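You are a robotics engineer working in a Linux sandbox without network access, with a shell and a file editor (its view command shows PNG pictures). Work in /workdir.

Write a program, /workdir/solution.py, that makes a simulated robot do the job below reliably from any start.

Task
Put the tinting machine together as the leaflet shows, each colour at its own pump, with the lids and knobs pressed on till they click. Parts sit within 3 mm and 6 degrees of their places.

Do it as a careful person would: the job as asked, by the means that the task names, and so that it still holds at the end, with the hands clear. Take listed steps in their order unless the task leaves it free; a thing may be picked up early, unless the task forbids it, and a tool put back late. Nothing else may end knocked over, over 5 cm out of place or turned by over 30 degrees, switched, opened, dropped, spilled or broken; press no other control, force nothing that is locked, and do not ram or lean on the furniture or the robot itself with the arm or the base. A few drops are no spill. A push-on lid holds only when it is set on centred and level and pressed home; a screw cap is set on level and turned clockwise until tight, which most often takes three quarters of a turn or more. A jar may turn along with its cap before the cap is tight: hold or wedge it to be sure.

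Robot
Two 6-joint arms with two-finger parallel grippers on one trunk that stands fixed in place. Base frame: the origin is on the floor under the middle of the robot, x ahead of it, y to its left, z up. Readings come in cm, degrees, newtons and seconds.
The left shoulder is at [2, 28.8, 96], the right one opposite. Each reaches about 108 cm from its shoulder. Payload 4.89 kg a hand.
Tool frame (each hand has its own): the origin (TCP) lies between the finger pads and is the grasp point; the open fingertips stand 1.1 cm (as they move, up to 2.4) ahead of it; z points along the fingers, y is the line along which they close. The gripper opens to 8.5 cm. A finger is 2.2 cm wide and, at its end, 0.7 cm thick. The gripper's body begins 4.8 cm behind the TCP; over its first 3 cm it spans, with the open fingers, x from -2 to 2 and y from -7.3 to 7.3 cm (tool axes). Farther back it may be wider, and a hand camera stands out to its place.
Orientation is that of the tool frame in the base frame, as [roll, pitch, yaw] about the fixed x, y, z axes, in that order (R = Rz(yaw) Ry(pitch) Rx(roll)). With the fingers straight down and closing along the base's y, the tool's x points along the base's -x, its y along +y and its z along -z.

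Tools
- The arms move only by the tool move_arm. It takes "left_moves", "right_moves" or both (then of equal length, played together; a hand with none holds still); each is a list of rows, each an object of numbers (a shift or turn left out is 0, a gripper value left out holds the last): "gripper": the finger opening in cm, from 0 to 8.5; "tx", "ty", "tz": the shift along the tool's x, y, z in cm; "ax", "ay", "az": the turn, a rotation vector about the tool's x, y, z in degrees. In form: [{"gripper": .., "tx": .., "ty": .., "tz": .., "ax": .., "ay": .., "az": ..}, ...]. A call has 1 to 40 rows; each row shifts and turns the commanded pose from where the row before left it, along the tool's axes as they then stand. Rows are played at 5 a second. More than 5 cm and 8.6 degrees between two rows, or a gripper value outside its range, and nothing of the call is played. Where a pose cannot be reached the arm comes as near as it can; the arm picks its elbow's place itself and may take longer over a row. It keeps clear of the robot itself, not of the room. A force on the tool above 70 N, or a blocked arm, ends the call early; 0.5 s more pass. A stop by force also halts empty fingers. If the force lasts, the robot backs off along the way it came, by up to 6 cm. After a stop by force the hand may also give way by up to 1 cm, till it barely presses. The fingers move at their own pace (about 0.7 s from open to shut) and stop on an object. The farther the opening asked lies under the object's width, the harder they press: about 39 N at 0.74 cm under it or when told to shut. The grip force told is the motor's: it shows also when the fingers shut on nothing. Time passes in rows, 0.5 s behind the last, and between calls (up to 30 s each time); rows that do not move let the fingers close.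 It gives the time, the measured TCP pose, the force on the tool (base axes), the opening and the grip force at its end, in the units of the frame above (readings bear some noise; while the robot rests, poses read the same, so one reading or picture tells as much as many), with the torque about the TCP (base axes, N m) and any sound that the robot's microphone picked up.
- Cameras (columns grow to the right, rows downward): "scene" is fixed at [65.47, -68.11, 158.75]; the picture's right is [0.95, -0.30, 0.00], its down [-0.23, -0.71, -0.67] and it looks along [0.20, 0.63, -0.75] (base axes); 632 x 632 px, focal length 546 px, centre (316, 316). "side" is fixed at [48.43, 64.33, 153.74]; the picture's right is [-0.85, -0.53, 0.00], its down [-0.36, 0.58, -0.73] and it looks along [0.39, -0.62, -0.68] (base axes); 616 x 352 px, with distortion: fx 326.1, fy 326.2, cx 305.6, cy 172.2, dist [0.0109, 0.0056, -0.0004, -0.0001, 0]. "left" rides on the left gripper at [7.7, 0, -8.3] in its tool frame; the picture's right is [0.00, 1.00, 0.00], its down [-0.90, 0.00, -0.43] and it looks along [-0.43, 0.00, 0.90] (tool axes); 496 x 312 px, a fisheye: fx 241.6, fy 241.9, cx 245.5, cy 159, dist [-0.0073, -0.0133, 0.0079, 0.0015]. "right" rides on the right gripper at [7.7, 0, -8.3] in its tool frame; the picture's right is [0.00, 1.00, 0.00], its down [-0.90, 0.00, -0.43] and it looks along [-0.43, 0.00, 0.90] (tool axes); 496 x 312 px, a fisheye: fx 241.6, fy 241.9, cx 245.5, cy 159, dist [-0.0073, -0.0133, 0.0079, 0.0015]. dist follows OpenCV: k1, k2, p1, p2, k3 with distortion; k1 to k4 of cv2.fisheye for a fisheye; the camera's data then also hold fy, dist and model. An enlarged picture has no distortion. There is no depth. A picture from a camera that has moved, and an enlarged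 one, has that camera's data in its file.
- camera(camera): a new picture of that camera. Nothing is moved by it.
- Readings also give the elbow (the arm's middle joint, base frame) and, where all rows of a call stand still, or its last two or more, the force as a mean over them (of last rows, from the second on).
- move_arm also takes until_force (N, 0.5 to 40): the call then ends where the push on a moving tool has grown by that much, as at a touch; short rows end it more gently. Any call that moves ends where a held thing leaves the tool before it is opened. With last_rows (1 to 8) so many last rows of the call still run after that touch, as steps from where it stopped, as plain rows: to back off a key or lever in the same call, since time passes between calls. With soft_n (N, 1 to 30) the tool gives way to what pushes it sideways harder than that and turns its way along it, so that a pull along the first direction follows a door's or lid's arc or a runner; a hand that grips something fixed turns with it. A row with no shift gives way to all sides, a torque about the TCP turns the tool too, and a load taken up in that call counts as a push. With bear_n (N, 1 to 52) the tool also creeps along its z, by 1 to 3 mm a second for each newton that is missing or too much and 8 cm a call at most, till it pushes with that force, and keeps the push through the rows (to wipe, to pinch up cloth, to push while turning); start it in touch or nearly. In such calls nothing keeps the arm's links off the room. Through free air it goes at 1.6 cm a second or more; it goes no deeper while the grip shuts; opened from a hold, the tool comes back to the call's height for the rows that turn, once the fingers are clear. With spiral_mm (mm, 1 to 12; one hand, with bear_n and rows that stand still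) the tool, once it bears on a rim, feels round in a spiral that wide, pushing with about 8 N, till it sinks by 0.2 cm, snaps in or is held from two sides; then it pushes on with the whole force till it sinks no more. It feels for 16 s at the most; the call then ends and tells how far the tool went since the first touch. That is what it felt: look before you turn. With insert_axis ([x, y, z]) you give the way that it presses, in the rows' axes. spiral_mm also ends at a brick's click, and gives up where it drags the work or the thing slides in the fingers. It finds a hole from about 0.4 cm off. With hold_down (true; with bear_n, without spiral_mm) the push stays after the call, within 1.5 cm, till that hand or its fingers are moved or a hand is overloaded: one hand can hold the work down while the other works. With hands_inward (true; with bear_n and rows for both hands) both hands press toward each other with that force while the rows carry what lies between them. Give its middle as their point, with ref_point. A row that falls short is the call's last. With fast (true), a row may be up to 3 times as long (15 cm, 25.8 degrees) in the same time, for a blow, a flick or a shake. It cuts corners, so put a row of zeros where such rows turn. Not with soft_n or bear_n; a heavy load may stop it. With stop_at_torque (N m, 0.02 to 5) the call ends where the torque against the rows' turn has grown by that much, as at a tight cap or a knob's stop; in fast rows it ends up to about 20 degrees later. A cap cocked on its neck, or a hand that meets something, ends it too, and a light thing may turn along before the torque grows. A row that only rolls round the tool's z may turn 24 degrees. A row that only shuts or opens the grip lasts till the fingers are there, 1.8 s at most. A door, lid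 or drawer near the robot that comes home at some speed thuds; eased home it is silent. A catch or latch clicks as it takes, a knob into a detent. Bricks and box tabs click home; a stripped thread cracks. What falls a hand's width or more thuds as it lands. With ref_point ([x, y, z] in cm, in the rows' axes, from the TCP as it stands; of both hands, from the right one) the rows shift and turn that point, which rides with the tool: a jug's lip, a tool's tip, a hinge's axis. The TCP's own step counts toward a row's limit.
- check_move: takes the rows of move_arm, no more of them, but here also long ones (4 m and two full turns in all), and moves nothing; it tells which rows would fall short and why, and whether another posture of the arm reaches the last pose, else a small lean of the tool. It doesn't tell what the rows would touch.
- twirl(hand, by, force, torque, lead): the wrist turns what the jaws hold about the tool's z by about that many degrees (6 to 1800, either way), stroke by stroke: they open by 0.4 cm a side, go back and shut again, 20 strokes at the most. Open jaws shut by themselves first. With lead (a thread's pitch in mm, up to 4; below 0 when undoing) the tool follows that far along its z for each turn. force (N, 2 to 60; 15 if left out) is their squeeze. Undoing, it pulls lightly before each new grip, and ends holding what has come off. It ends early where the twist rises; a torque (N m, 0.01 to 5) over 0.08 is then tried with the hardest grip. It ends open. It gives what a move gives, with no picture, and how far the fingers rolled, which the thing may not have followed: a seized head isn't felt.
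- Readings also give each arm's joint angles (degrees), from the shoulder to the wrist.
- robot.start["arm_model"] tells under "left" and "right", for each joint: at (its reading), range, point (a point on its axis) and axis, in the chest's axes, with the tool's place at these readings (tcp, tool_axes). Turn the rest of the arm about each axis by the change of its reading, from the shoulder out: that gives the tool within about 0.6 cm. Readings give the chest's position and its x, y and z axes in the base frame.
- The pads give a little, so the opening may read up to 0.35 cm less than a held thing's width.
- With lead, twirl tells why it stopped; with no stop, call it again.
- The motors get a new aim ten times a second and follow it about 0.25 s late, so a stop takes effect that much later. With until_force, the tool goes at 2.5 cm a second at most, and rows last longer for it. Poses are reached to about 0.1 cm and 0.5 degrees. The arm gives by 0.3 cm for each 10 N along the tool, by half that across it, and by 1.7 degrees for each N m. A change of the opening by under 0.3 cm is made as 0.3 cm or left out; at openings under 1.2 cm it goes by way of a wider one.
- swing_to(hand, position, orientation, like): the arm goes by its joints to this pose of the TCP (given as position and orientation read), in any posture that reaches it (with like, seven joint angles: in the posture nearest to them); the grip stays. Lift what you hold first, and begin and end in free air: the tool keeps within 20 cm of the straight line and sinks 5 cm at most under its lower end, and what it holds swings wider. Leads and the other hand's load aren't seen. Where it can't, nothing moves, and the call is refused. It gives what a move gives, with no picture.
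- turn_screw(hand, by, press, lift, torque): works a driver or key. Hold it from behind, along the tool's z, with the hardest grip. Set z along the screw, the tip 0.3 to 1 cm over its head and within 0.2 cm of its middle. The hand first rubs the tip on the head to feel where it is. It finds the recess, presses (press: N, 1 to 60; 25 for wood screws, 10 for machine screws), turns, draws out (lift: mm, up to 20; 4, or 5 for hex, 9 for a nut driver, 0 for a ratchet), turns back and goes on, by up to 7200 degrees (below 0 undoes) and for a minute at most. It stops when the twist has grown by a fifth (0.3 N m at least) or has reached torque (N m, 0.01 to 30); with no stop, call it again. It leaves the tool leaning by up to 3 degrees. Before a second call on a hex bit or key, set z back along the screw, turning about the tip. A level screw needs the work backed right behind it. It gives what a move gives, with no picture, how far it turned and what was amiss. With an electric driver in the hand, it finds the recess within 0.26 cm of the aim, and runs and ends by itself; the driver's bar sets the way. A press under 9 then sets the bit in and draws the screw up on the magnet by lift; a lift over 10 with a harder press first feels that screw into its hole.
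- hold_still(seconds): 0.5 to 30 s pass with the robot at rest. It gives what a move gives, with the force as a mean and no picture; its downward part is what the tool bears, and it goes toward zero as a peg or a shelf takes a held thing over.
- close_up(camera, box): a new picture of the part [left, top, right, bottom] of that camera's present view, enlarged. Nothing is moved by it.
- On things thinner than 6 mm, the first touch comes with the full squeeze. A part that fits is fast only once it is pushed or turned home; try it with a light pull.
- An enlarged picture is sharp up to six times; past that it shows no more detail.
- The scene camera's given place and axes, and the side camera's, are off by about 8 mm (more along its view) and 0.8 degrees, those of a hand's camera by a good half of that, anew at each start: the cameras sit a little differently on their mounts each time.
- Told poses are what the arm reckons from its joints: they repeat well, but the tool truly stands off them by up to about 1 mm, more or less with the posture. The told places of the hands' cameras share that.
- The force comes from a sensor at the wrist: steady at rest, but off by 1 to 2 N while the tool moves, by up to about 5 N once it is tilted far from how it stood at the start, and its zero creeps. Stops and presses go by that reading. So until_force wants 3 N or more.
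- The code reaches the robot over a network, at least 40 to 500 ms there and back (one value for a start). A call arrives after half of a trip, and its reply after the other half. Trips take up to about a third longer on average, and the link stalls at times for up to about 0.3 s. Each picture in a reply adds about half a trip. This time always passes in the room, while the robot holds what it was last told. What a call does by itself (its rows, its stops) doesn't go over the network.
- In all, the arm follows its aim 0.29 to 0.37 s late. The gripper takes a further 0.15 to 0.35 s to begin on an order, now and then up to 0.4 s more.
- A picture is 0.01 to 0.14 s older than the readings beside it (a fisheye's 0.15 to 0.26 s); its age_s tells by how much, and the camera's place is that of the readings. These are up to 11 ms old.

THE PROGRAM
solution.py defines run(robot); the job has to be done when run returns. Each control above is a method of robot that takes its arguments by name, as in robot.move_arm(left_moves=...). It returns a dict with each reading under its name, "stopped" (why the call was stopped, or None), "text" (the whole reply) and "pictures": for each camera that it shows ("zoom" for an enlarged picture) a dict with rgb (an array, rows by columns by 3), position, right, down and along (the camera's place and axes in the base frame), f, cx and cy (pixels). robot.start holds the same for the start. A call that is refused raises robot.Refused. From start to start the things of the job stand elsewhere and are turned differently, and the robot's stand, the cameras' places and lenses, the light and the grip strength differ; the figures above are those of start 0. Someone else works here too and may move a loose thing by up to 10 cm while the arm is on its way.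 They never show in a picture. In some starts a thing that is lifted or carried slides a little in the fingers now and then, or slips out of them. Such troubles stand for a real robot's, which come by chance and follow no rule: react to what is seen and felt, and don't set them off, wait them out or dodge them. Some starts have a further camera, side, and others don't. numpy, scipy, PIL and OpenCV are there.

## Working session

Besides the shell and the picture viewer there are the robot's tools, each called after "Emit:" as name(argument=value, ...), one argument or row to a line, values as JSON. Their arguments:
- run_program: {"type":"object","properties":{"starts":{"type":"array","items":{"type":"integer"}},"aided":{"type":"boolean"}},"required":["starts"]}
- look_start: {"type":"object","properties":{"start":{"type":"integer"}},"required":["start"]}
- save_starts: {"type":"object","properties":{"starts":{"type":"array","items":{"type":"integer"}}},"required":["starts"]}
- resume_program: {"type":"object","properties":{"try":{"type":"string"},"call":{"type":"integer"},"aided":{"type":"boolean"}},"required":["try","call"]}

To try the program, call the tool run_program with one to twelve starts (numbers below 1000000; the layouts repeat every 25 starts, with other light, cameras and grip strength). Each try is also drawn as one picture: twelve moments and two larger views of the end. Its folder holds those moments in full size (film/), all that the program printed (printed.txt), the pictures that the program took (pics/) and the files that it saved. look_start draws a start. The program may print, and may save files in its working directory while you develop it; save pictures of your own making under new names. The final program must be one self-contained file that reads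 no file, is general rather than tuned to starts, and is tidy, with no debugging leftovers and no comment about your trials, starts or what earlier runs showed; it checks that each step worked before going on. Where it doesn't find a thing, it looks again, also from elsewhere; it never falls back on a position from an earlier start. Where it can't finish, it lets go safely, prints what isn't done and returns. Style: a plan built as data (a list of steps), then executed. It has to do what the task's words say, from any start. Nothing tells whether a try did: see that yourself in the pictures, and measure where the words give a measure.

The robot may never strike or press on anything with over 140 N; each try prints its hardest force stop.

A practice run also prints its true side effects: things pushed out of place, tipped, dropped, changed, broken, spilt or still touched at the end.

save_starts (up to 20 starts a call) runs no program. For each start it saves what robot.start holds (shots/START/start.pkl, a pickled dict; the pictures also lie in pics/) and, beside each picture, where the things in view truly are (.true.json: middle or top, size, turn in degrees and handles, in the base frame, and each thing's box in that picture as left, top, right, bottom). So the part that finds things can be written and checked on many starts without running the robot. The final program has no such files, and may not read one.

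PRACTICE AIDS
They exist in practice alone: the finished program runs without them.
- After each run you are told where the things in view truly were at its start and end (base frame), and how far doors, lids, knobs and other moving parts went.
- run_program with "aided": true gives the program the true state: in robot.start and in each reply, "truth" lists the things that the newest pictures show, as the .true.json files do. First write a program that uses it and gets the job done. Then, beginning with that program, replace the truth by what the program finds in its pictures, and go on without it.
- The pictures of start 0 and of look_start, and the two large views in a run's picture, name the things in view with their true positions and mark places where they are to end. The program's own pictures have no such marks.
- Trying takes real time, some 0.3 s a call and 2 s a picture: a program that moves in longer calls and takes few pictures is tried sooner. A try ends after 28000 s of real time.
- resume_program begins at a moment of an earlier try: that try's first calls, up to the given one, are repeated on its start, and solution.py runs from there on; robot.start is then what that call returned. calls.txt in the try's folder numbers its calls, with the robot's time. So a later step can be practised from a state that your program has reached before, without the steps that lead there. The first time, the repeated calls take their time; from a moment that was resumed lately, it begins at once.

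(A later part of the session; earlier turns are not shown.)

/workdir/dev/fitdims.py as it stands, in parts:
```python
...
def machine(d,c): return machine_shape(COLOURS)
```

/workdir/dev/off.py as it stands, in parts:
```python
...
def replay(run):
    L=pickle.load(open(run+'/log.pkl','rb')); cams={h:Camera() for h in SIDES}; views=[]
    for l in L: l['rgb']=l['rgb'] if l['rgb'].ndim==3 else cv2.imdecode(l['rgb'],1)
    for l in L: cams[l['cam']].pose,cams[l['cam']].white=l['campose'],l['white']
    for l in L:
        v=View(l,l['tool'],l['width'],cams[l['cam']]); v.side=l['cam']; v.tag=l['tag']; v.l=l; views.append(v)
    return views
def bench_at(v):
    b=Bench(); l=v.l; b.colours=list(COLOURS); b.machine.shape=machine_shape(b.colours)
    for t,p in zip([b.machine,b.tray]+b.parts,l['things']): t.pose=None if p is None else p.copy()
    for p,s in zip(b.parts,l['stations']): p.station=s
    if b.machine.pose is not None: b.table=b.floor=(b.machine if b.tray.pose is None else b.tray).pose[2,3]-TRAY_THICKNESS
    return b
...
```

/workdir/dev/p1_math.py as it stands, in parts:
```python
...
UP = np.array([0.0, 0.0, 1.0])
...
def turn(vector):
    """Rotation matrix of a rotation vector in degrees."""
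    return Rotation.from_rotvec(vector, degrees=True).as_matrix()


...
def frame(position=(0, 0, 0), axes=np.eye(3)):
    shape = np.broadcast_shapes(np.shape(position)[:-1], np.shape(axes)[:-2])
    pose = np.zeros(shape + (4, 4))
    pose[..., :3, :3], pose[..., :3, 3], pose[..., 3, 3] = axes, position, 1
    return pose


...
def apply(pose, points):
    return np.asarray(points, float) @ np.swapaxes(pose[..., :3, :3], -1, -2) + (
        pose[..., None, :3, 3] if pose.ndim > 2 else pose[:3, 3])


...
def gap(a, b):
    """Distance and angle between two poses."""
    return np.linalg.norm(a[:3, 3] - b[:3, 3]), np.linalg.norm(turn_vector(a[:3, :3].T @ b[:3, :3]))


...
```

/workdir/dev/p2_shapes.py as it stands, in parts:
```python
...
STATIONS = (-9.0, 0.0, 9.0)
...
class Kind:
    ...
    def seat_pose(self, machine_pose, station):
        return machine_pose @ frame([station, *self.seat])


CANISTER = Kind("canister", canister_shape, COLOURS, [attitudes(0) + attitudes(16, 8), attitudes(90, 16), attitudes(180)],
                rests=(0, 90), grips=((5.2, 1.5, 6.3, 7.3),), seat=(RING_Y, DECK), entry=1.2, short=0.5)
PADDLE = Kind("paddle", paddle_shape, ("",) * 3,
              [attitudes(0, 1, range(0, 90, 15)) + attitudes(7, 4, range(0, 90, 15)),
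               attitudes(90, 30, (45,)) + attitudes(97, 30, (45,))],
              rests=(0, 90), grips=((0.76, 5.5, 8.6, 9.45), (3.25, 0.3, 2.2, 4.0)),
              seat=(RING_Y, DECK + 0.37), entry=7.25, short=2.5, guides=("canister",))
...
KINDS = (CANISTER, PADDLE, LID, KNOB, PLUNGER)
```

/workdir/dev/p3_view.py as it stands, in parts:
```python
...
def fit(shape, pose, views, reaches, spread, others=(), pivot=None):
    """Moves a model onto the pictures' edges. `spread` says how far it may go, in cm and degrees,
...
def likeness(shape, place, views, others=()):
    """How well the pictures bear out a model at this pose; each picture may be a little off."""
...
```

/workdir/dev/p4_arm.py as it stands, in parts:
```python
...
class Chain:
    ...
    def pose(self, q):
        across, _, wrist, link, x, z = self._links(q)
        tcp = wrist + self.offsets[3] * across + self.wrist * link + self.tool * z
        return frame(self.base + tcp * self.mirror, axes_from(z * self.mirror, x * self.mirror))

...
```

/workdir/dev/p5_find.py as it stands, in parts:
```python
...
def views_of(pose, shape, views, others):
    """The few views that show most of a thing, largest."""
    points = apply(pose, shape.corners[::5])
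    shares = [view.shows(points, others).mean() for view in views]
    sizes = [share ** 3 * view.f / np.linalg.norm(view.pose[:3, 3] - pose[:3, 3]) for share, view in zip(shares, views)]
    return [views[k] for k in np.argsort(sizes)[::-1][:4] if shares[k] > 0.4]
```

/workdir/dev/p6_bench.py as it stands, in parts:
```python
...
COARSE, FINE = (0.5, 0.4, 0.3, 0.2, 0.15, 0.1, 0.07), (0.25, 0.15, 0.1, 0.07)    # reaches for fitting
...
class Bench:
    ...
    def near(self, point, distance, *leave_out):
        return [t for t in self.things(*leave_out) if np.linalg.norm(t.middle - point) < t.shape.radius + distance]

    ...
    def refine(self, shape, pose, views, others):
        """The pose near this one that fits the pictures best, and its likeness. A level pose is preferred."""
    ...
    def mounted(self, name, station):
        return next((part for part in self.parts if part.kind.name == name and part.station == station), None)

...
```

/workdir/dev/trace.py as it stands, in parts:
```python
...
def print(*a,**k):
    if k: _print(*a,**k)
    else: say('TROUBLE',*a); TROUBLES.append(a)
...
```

```bash
cd /workdir; cat dev/off.py; cat dev/t8.py; sed -n 95,215p dev/p3_view.py; grep -h "mounted" runs/019_start152/trace.txt runs/019_start133/trace.txt| cut -c1-60
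```

```text
import sys,pickle,json,time,glob
for f in ('p1_math','p2_shapes','p3_view','p4_arm','p5_find','p6_bench'): exec(compile(open(f'dev/{f}.py').read(),f,'exec'))
sys.path.insert(0,'.'); from tab import truth; from lm import sheet
np.set_printoptions(precision=2,suppress=True,linewidth=200)
def overlay(v,items,up=1):
    im=cv2.resize(v.rgb,None,fx=up,fy=up,interpolation=cv2.INTER_CUBIC)
    for shape,pose in items:
        l=shape.lines(apply(inverse(pose),v.pose[:3,3])); p=apply(pose,l.points); ok=v.shows(p)
        for q,s in zip(v.project(p[ok]),l.strong[ok]):
            q=(q+.5)*up-.5; cv2.circle(im,(int(q[0]*16),int(q[1]*16)),10,(0,255,0) if s else (255,0,255),-1,cv2.LINE_AA,4)
    return im
def load(run):
    L=pickle.load(open(run+'/log.pkl','rb')); cams={h:Camera() for h in SIDES}; views=[]
    for l in L:
        v=View(l,l['tool'],l['width'],cams[l['cam']]); v.side=l['cam']; v.tag=l['tag']; views.append(v)
    return views,cams
def true_machine(s):
    t=[t for t in truth(s%25) if 'machine' in t['name']][0]; R=turn([0,0,t['yaw']]); return frame(np.array(t['centre'])+R@[0,.6,-4.1],R)
import os
def survey_run(s): return [r for r in sorted(glob.glob('runs/0[01]*_start*')) if r[5:8] in('006','007','010','011','012') and int(r.split('start')[1])%25==s%25][-1]
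def calibrated(s):
    run=survey_run(s); views,cams=load(run); b=Bench(); M=b.machine; f=f'dev/worlds/cal{s%25}.pkl'
    if os.path.exists(f):
        d=pickle.load(open(f,'rb')); M.pose=d['M']; b.tray.pose=d['tray']; b.table=M.pose[2,3]-TRAY_THICKNESS
        for h in SIDES: cams[h].pose,cams[h].white=d[h]
        b.colours=list(COLOURS); M.shape=machine_shape(b.colours)
    else:
        T=true_machine(s)
        M.pose=shifted(T,[.4,-.4,0]); calibrate([cams[h] for h in SIDES],M,[v for v in views if v.tag=='machine'])
        b.read_colours(views); b.find_tray(views)
        pickle.dump(dict(M=M.pose,tray=b.tray.pose,**{h:(cams[h].pose,cams[h].white) for h in SIDES}),open(f,'wb'))
    b.floor=b.table
    return b,views
def replay(run):
    L=pickle.load(open(run+'/log.pkl','rb')); cams={h:Camera() for h in SIDES}; views=[]
    for l in L: l['rgb']=l['rgb'] if l['rgb'].ndim==3 else cv2.imdecode(l['rgb'],1)
    for l in L: cams[l['cam']].pose,cams[l['cam']].white=l['campose'],l['white']
    for l in L:
        v=View(l,l['tool'],l['width'],cams[l['cam']]); v.side=l['cam']; v.tag=l['tag']; v.l=l; views.append(v)
    return views
def bench_at(v):
    b=Bench(); l=v.l; b.colours=list(COLOURS); b.machine.shape=machine_shape(b.colours)
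    for t,p in zip([b.machine,b.tray]+b.parts,l['things']): t.pose=None if p is None else p.copy()
    for p,s in zip(b.parts,l['stations']): p.station=s
    if b.machine.pose is not None: b.table=b.floor=(b.machine if b.tray.pose is None else b.tray).pose[2,3]-TRAY_THICKNESS
    return b
def world_of(a):
    """a: layout number (old survey logs) or run name -> bench with machine and tray only, survey views, start"""
    if '_' not in a: return (*calibrated(int(a)),int(a))
    V=replay('runs/'+a); b=bench_at(V[21])
    for p in b.parts: p.pose=None; p.station=None
    return b,V[1:21],int(a.split('start')[1])
exec(compile(open('dev/p7_plan.py').read(),'p7_plan','exec'))
class FakeRobot:
    def __init__(s,n): s.start=pickle.load(open(f'shots/{n%25}/start.pkl','rb'))
def hands_of(n): r=FakeRobot(n); return [Hand(r,h,[]) for h in SIDES]
exec(open('dev/off.py').read())
def world(s):
    b,views,s=world_of(s); M=b.machine; t1=time.time(); m=b.tray.pose[:3,3]
    b.find_parts(views,m[:2]+[-17,-56],m[:2]+[29,54]); out=[]
    TT=truth(s%25)
    for p in b.parts:
        k=p.kind.name
        if p.pose is None: out.append(f'MISSING {p.colour} {k}'); continue
        tr=[x for x in TT if k in x['name'] and p.colour in x['name'] and not(k=='canister' and 'lid' in x['name'])]
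        x=min(tr,key=lambda x:np.linalg.norm(p.middle-x['centre'])); d=np.linalg.norm(p.middle-x['centre']); dt=angle_between(p.pose[:3,2],UP)-x['tilt']
        if d>.3 or abs(dt)>4: out.append(f"{p.colour} {k} t{x['tilt']} d{d:.2f} dt{dt:.0f} {'?' if p.doubt else ''}"+(str(p.middle) if d>2 else ''))
    print(s,f'{time.time()-t1:.0f}s doubts',sum(p.doubt for p in b.parts),' | '.join(out),flush=True)
    pickle.dump(dict(machine=M.pose,tray=b.tray.pose,parts=[p.pose for p in b.parts]),open(f'dev/worlds/{s%25}.pkl','wb'))
for s in sys.argv[1:]: world(s)
                cv2.fillConvexPoly(mask, cv2.convexHull(np.round(pixels).astype(np.int32)), 0)
        return mask


@dataclass
class Match:
    """How the edges in a picture lie against those of a model."""
    points: np.ndarray    # in the base frame
    pull: np.ndarray      # unit direction across the edge and the line of sight
    offset: np.ndarray    # how far along it the picture's edge lies, in cm
    weight: np.ndarray
    strong: np.ndarray
    noise: np.ndarray     # the uncertainty of the offset, in cm

    def normal_equations(self, *frames):
        """For a small shift and turn (radians) of the model in the axes of each of the frames."""
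        jacobian = np.hstack([column @ about[:3, :3] for about in frames
                              for column in (self.pull, np.cross(self.points - about[:3, 3], self.pull))])
        weight = self.weight * np.where(self.strong, 1, 0.5) / self.noise ** 2 / np.sqrt(len(self.weight) + 20)
        return jacobian.T @ (jacobian * weight[:, None]), jacobian.T @ (weight * self.offset)


def match(view, shape, pose, reach, others=()):
    """Looks for each visible edge of the model within about `reach` cm of where it should be."""
    eye = view.pose[:3, 3]
    lines = shape.lines(apply(inverse(pose), eye))
    lines = lines[view.shows(apply(pose, lines.points + 0.03 * lines.out), others)]
    points, along, out = apply(pose, lines.points), lines.along @ pose[:3, :3].T, lines.out @ pose[:3, :3].T
    if len(points) < 8:
        return None
    pull = unit(np.cross(along, points - eye))
    pull *= np.where(np.sum(pull * out, 1) < 0, -1, 1)[:, None]
    pixels = view.project(points)
    tangent = unit(view.project(points + 0.01 * along) - pixels)
    normal = tangent[:, ::-1] * [1, -1]
    scale = np.sum((view.project(points + 0.01 * pull) - pixels) * normal, 1) / 0.01
    normal, scale = normal * np.sign(scale)[:, None], np.abs(scale) + 1e-6
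    sigma = max(reach * np.median(scale), 1.0)
    level = int(np.clip(np.floor(np.log2(max(sigma / 3, np.median(scale) / 45))), 0, 3))
    stride, count = 2 ** level, int(2.5 * sigma / 2 ** level) + 3
    steps = np.arange(-count, count + 1.0) * stride
    line = pixels[:, None] + steps[:, None] * normal[:, None]
    strips = [view.colours(line + k * stride * tangent[:, None], level) for k in (-1.5, 0, 1.5)]
    profile = sum(strips) / 3
    light = profile.mean(2)[:, 1:-1] + 30
    across = np.linalg.norm(profile[:, 2:] - profile[:, :-2], axis=2) / light
    askew = np.linalg.norm(strips[2] - strips[0], axis=2)[:, 2:-2] / light[:, 1:-1] / 1.5
    a, b, c = across[:, :-2], across[:, 1:-1], across[:, 2:]
    place = steps[2:-2] + stride * np.clip(0.5 * (a - c) / np.minimum(a - 2 * b + c, -1e-6), -0.5, 0.5)
    strength = np.where((b > a) & (b >= c), b * b / (b * b + 0.12 ** 2 + 4 * askew ** 2), 0)
    for name in set(lines.paint) - {""}:
        rows = lines.paint == name
        strength[rows] *= 0.35 + 0.65 * view.paints(line[rows, :-4])[name]
    vote = strength * np.exp(-0.5 * (place / sigma) ** 2)
    sharp = vote ** 2
    return Match(points, pull, (sharp * place).sum(1) / (sharp.sum(1) + 1e-9) / scale, vote.max(1),
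                 lines.strong, np.hypot(0.35 / scale, 0.15 * reach))


def nudged(pose, step):
    return pose @ frame(step[:3], turn(np.degrees(step[3:])))


def departure(pose, prior):
    offset = inverse(prior) @ pose
    return np.r_[offset[:3, 3], np.radians(turn_vector(offset[:3, :3]))]


def fit(shape, pose, views, reaches, spread, others=(), pivot=None):
    """Moves a model onto the pictures' edges. `spread` says how far it may go, in cm and degrees,
    along and about the axes of the pivot, which is the model's middle unless given."""
    prior = pivot = pose @ frame(shape.middle) if pivot is None else pivot
    offset, stiffness = inverse(pivot) @ pose, np.r_[spread[:3], np.radians(spread[3:])] ** -2.0
    for reach in reaches:
        matrix, pull = np.diag(stiffness), -stiffness * departure(pivot, prior)
        for found in filter(None, (match(view, shape, pivot @ offset, reach, others) for view in views)):
            h, g = found.normal_equations(pivot)
            matrix, pull = matrix + h, pull + g
        pivot = nudged(pivot, np.linalg.solve(matrix, pull))
    return pivot @ offset


USUAL_SHARE = {"white": 0.5, "grey": 0.97}    # shade and sheen hide the rest of a paint


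@dataclass
class Likeness:
    edges: float       # share of the model's outline that the pictures show
    paint: float       # share of its skin that has the right paint
    evidence: float    # length of edge explained, to tell rival poses apart
    length: float      # length of edge looked for

    @property
    def score(self):
        return self.edges * self.paint ** 2

    @property
    def merit(self):
        return self.evidence * self.paint ** 2


def likeness(shape, place, views, others=()):
    """How well the pictures bear out a model at this pose; each picture may be a little off."""
    edges, paints = [np.zeros(5)], {name: [[0.5]] for name in set(shape.paints) - {""}}
    evidence, length = 0.0, 5.0
    for view in views:
        pose = fit(shape, place, [view], [0.13], [0.03] * 3 + [0.01] * 3, others)
        found = match(view, shape, pose, 0.07, others)
        if found:
            edges.append(found.weight[found.strong])
            worth = np.where(found.strong, 1, 0.4)
            evidence, length = evidence + worth @ (found.weight - 0.2), length + worth.sum()
            eye = apply(inverse(pose), view.pose[:3, 3])
            facing = np.sum(unit(eye - shape.skin) * shape.normals, 1) > 0.4
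            facing &= ~shape.hides(shape.skin + 0.03 * shape.normals, eye)
            points = apply(pose, shape.skin)
            facing &= view.shows(points, others)
            for name, samples in paints.items():
                samples.append(view.paints(view.project(points[facing & (shape.paints == name)]))[name])
    shares = [min(np.concatenate(samples).mean() / USUAL_SHARE.get(name, 0.7), 1) for name, samples in paints.items()]
    return Likeness(np.concatenate(edges).mean(), np.prod(shares) ** (1 / len(shares)), evidence, length)
 162.1    mounted blue canister True e0.64 p1.00 ev71 off [-
 199.1    mounted yellow canister True e0.63 p1.00 ev68 off 
 239.6    mounted red canister True e0.62 p1.00 ev67 off [-0
 299.0    mounted paddle True e0.40 p0.51 ev17 off [-0.06  0
 368.5    mounted paddle True e0.33 p0.38 ev14 off [-0.03 -0
 468.6    mounted paddle True e0.54 p1.00 ev14 off [0.05 0.0
 516.2    mounted lid True e0.69 p1.00 ev58 off [0.03 0.02 0
 531.6    mounted lid True e0.67 p1.00 ev53 off [ 0.06 -0.03
 570.6    mounted lid True e0.67 p1.00 ev57 off [-0.    0.02
 586.7    mounted lid True e0.66 p1.00 ev53 off [ 0.05 -0.01
 634.2    mounted lid True e0.66 p1.00 ev54 off [-0.02 -0.04
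 649.8    mounted lid True e0.61 p1.00 ev47 off [ 0.04 -0.06
 698.4    mounted knob True e0.55 p1.00 ev20 off [-0.09 -0.0
 714.4    mounted knob True e0.47 p1.00 ev16 off [-0.   -0.0
 748.3    mounted knob True e0.50 p1.00 ev17 off [ 0.03 -0.0
 764.2    mounted knob True e0.47 p1.00 ev17 off [ 0.02 -0.0
 837.0    mounted knob True e0.67 p1.00 ev24 off [0.12 0.1  
 854.2    mounted knob True e0.41 p1.00 ev15 off [-0.01  0.1
 904.4    mounted red plunger True e0.70 p1.00 ev26 off [ 0.
 944.2    mounted blue plunger True e0.62 p1.00 ev24 off [ 0
 985.3    mounted yellow plunger True e0.54 p1.00 ev20 off [
 993.1    mounted lid True e0.54 p1.00 ev80 off [ 0.   -0.02
 993.1    mounted lid True e0.59 p1.00 ev97 off [ 0.01 -0.01
 993.1    mounted lid True e0.59 p1.00 ev98 off [ 0.02 -0.02
 993.1    mounted knob True e0.58 p1.00 ev58 off [0.12 0.04 
 993.1    mounted knob True e0.64 p1.00 ev65 off [0.1  0.02 
 993.1    mounted knob True e0.56 p1.00 ev47 off [0.16 0.04 
 993.1    mounted red plunger True e0.64 p1.00 ev55 off [ 0.
 993.1    mounted yellow plunger True e0.50 p1.00 ev38 off [
 993.1    mounted blue plunger True e0.56 p1.00 ev46 off [0.
 149.2    mounted red canister True e0.53 p1.00 ev58 off [ 0
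 212.0    mounted yellow canister True e0.51 p1.00 ev55 off 
 245.8    mounted blue canister True e0.56 p1.00 ev56 off [-
 310.9    mounted paddle True e0.46 p0.59 ev20 off [ 0.04 -0
 346.7    mounted paddle True e0.41 p0.32 ev19 off [ 0.   -0
 383.8    mounted paddle True e0.50 p0.76 ev25 off [-0.06 -0
 464.7    mounted lid True e0.65 p1.00 ev53 off [ 0.01 -0.09
 478.7    mounted lid True e0.65 p1.00 ev54 off [ 0.03 -0.07
 512.8    mounted lid True e0.65 p1.00 ev56 off [-0.03 -0.03
 524.5    mounted lid True e0.63 p1.00 ev53 off [ 0.04 -0.05
 573.9    mounted lid True e0.63 p1.00 ev50 off [-0.   -0.03
 586.2    mounted lid True e0.60 p1.00 ev44 off [ 0.05 -0.08
 627.4    mounted knob True e0.53 p1.00 ev23 off [ 0.03 -0.0
 640.6    mounted knob True e0.52 p1.00 ev23 off [ 0.05 -0.0
 671.3    mounted knob True e0.54 p1.00 ev24 off [ 0.05 -0.0
 686.3    mounted knob True e0.56 p1.00 ev23 off [ 0.02 -0.0
 717.0    mounted knob True e0.63 p1.00 ev26 off [-0.   -0.0
 731.4    mounted knob True e0.55 p1.00 ev23 off [-0.01 -0.0
 769.6    mounted red plunger True e0.76 p1.00 ev29 off [ 0.
 814.8    mounted blue plunger True e0.71 p1.00 ev27 off [0.
 861.4    mounted yellow plunger True e0.73 p1.00 ev28 off [
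 877.5    mounted lid True e0.59 p1.00 ev106 off [0.   0.01 
 877.5    mounted lid True e0.59 p1.00 ev101 off [ 0.06 -0.0
 877.5    mounted lid True e0.59 p1.00 ev102 off [0.03 0.01 
 877.5    mounted knob True e0.58 p1.00 ev55 off [ 0.09 -0.0
 877.5    mounted knob True e0.56 p1.00 ev55 off [ 0.09 -0.0
 877.5    mounted knob True e0.55 p1.00 ev54 off [0.12 0.01 
 877.5    mounted red plunger True e0.72 p1.00 ev71 off [ 0.
 877.5    mounted yellow plunger True e0.66 p1.00 ev55 off [
 877.5    mounted blue plunger True e0.74 p1.00 ev72 off [ 0
```

```bash
cd /workdir; cat > dev/t35.py <<'E'
exec(open('dev/off.py').read())
for run in sys.argv[1:]:
    V=replay('runs/'+run); 
    # triples of looks after the survey
    k=22; n=0
    while k<len(V)-2:
        if all(v.tag=='look' for v in V[k:k+3]) and n<3:
            vs=V[k:k+3]; b=bench_at(vs[0]); tr=[x for v in vs for x in (v.l['truth'] or [])]
            aim=vs[1].pose[:3,3]
            if np.linalg.norm((aim-b.machine.middle)[:2])<22:
              n+=1
              for kind in KINDS:
                for st in STATIONS:
                    if b.mounted(kind.name,st) or not all(b.mounted(g,st) for g in kind.guides): continue
                    seat=kind.seat_pose(b.machine.pose,st)
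                    for col in set(kind.colours):
                        shape=kind.make(col); c=apply(seat,shape.middle); o=b.near(c,15,b.tray)
                        si=views_of(seat,shape,vs,())
                        if not si: continue
                        there=any(kind.name in x['name'] and col in x['name'] and not(kind.name=='canister' and 'lid' in x['name']) and np.linalg.norm(c-x['centre'])<.7 for x in tr)
                        best=None
                        for a in ((0,30,60) if kind is PADDLE else (0,)):
                            p=fit(shape,seat@frame(axes=turn(UP*a)),si,COARSE[1:],(0.12,0.12,0.5,2,2,10),o); l=likeness(shape,p,si,o)
                            if best is None or l.edges>best.edges: best=l; bp=p
                        if there or best.edges>.25: print(run,k,col,kind.name,st,'THERE' if there else '-',f'n{len(si)} e{best.edges:.2f} p{best.paint:.2f} ev{best.evidence:.0f} gap {gap(bp,seat)[0]:.2f}')
                        if there and kind is CANISTER:
                            for fl in (0,180):
                                R=turn([0,fl,0]); p,l=b.refine(shape,frame(c-R@shape.middle,R),si,o); print('      flip',fl,f'e{l.edges:.2f} ev{l.evidence:.0f}')
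            k+=3
        else: k+=1
E
python dev/t35.py 019_start130 019_start131 019_start132 019_start136 019_start137 019_start146
```

```text
019_start130 47 blue canister -9.0 - n3 e0.27 p0.02 ev75 gap 0.36
019_start130 47 red canister -9.0 THERE n3 e0.59 p1.00 ev161 gap 0.27
      flip 0 e0.58 ev167
      flip 180 e0.56 ev106
019_start130 47 yellow canister -9.0 - n3 e0.27 p0.01 ev75 gap 0.36
019_start130 51 blue canister 9.0 THERE n3 e0.68 p1.00 ev206 gap 0.24
      flip 0 e0.72 ev241
      flip 180 e0.60 ev117
019_start130 51 red canister 9.0 - n3 e0.27 p0.01 ev91 gap 0.26
019_start130 51 yellow canister 9.0 - n3 e0.27 p0.01 ev91 gap 0.26
019_start131 48  paddle 0.0 THERE n3 e0.38 p0.49 ev31 gap 0.06
019_start131 51  paddle 0.0 THERE n3 e0.31 p0.72 ev26 gap 0.16
019_start131 54  paddle 0.0 THERE n2 e0.36 p0.67 ev15 gap 0.09
019_start132 29 blue canister 9.0 THERE n3 e0.69 p1.00 ev208 gap 0.10
      flip 0 e0.69 ev231
      flip 180 e0.60 ev121
019_start132 29 red canister 9.0 - n3 e0.28 p0.01 ev94 gap 0.08
019_start132 29 yellow canister 9.0 - n3 e0.28 p0.01 ev94 gap 0.08
019_start132 51  paddle 9.0 THERE n3 e0.46 p0.64 ev40 gap 0.14
019_start132 54  paddle 9.0 THERE n3 e0.39 p0.90 ev41 gap 0.08
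019_start136 47  paddle 9.0 THERE n3 e0.39 p0.42 ev27 gap 0.03
019_start136 50  paddle 9.0 THERE n3 e0.22 p0.63 ev8 gap 0.20
019_start146 52  paddle 9.0 THERE n3 e0.42 p0.44 ev33 gap 0.13
019_start146 55  paddle 9.0 THERE n3 e0.29 p0.63 ev24 gap 0.12
019_start146 58  paddle 9.0 THERE n2 e0.28 p0.69 ev4 gap 0.16
```

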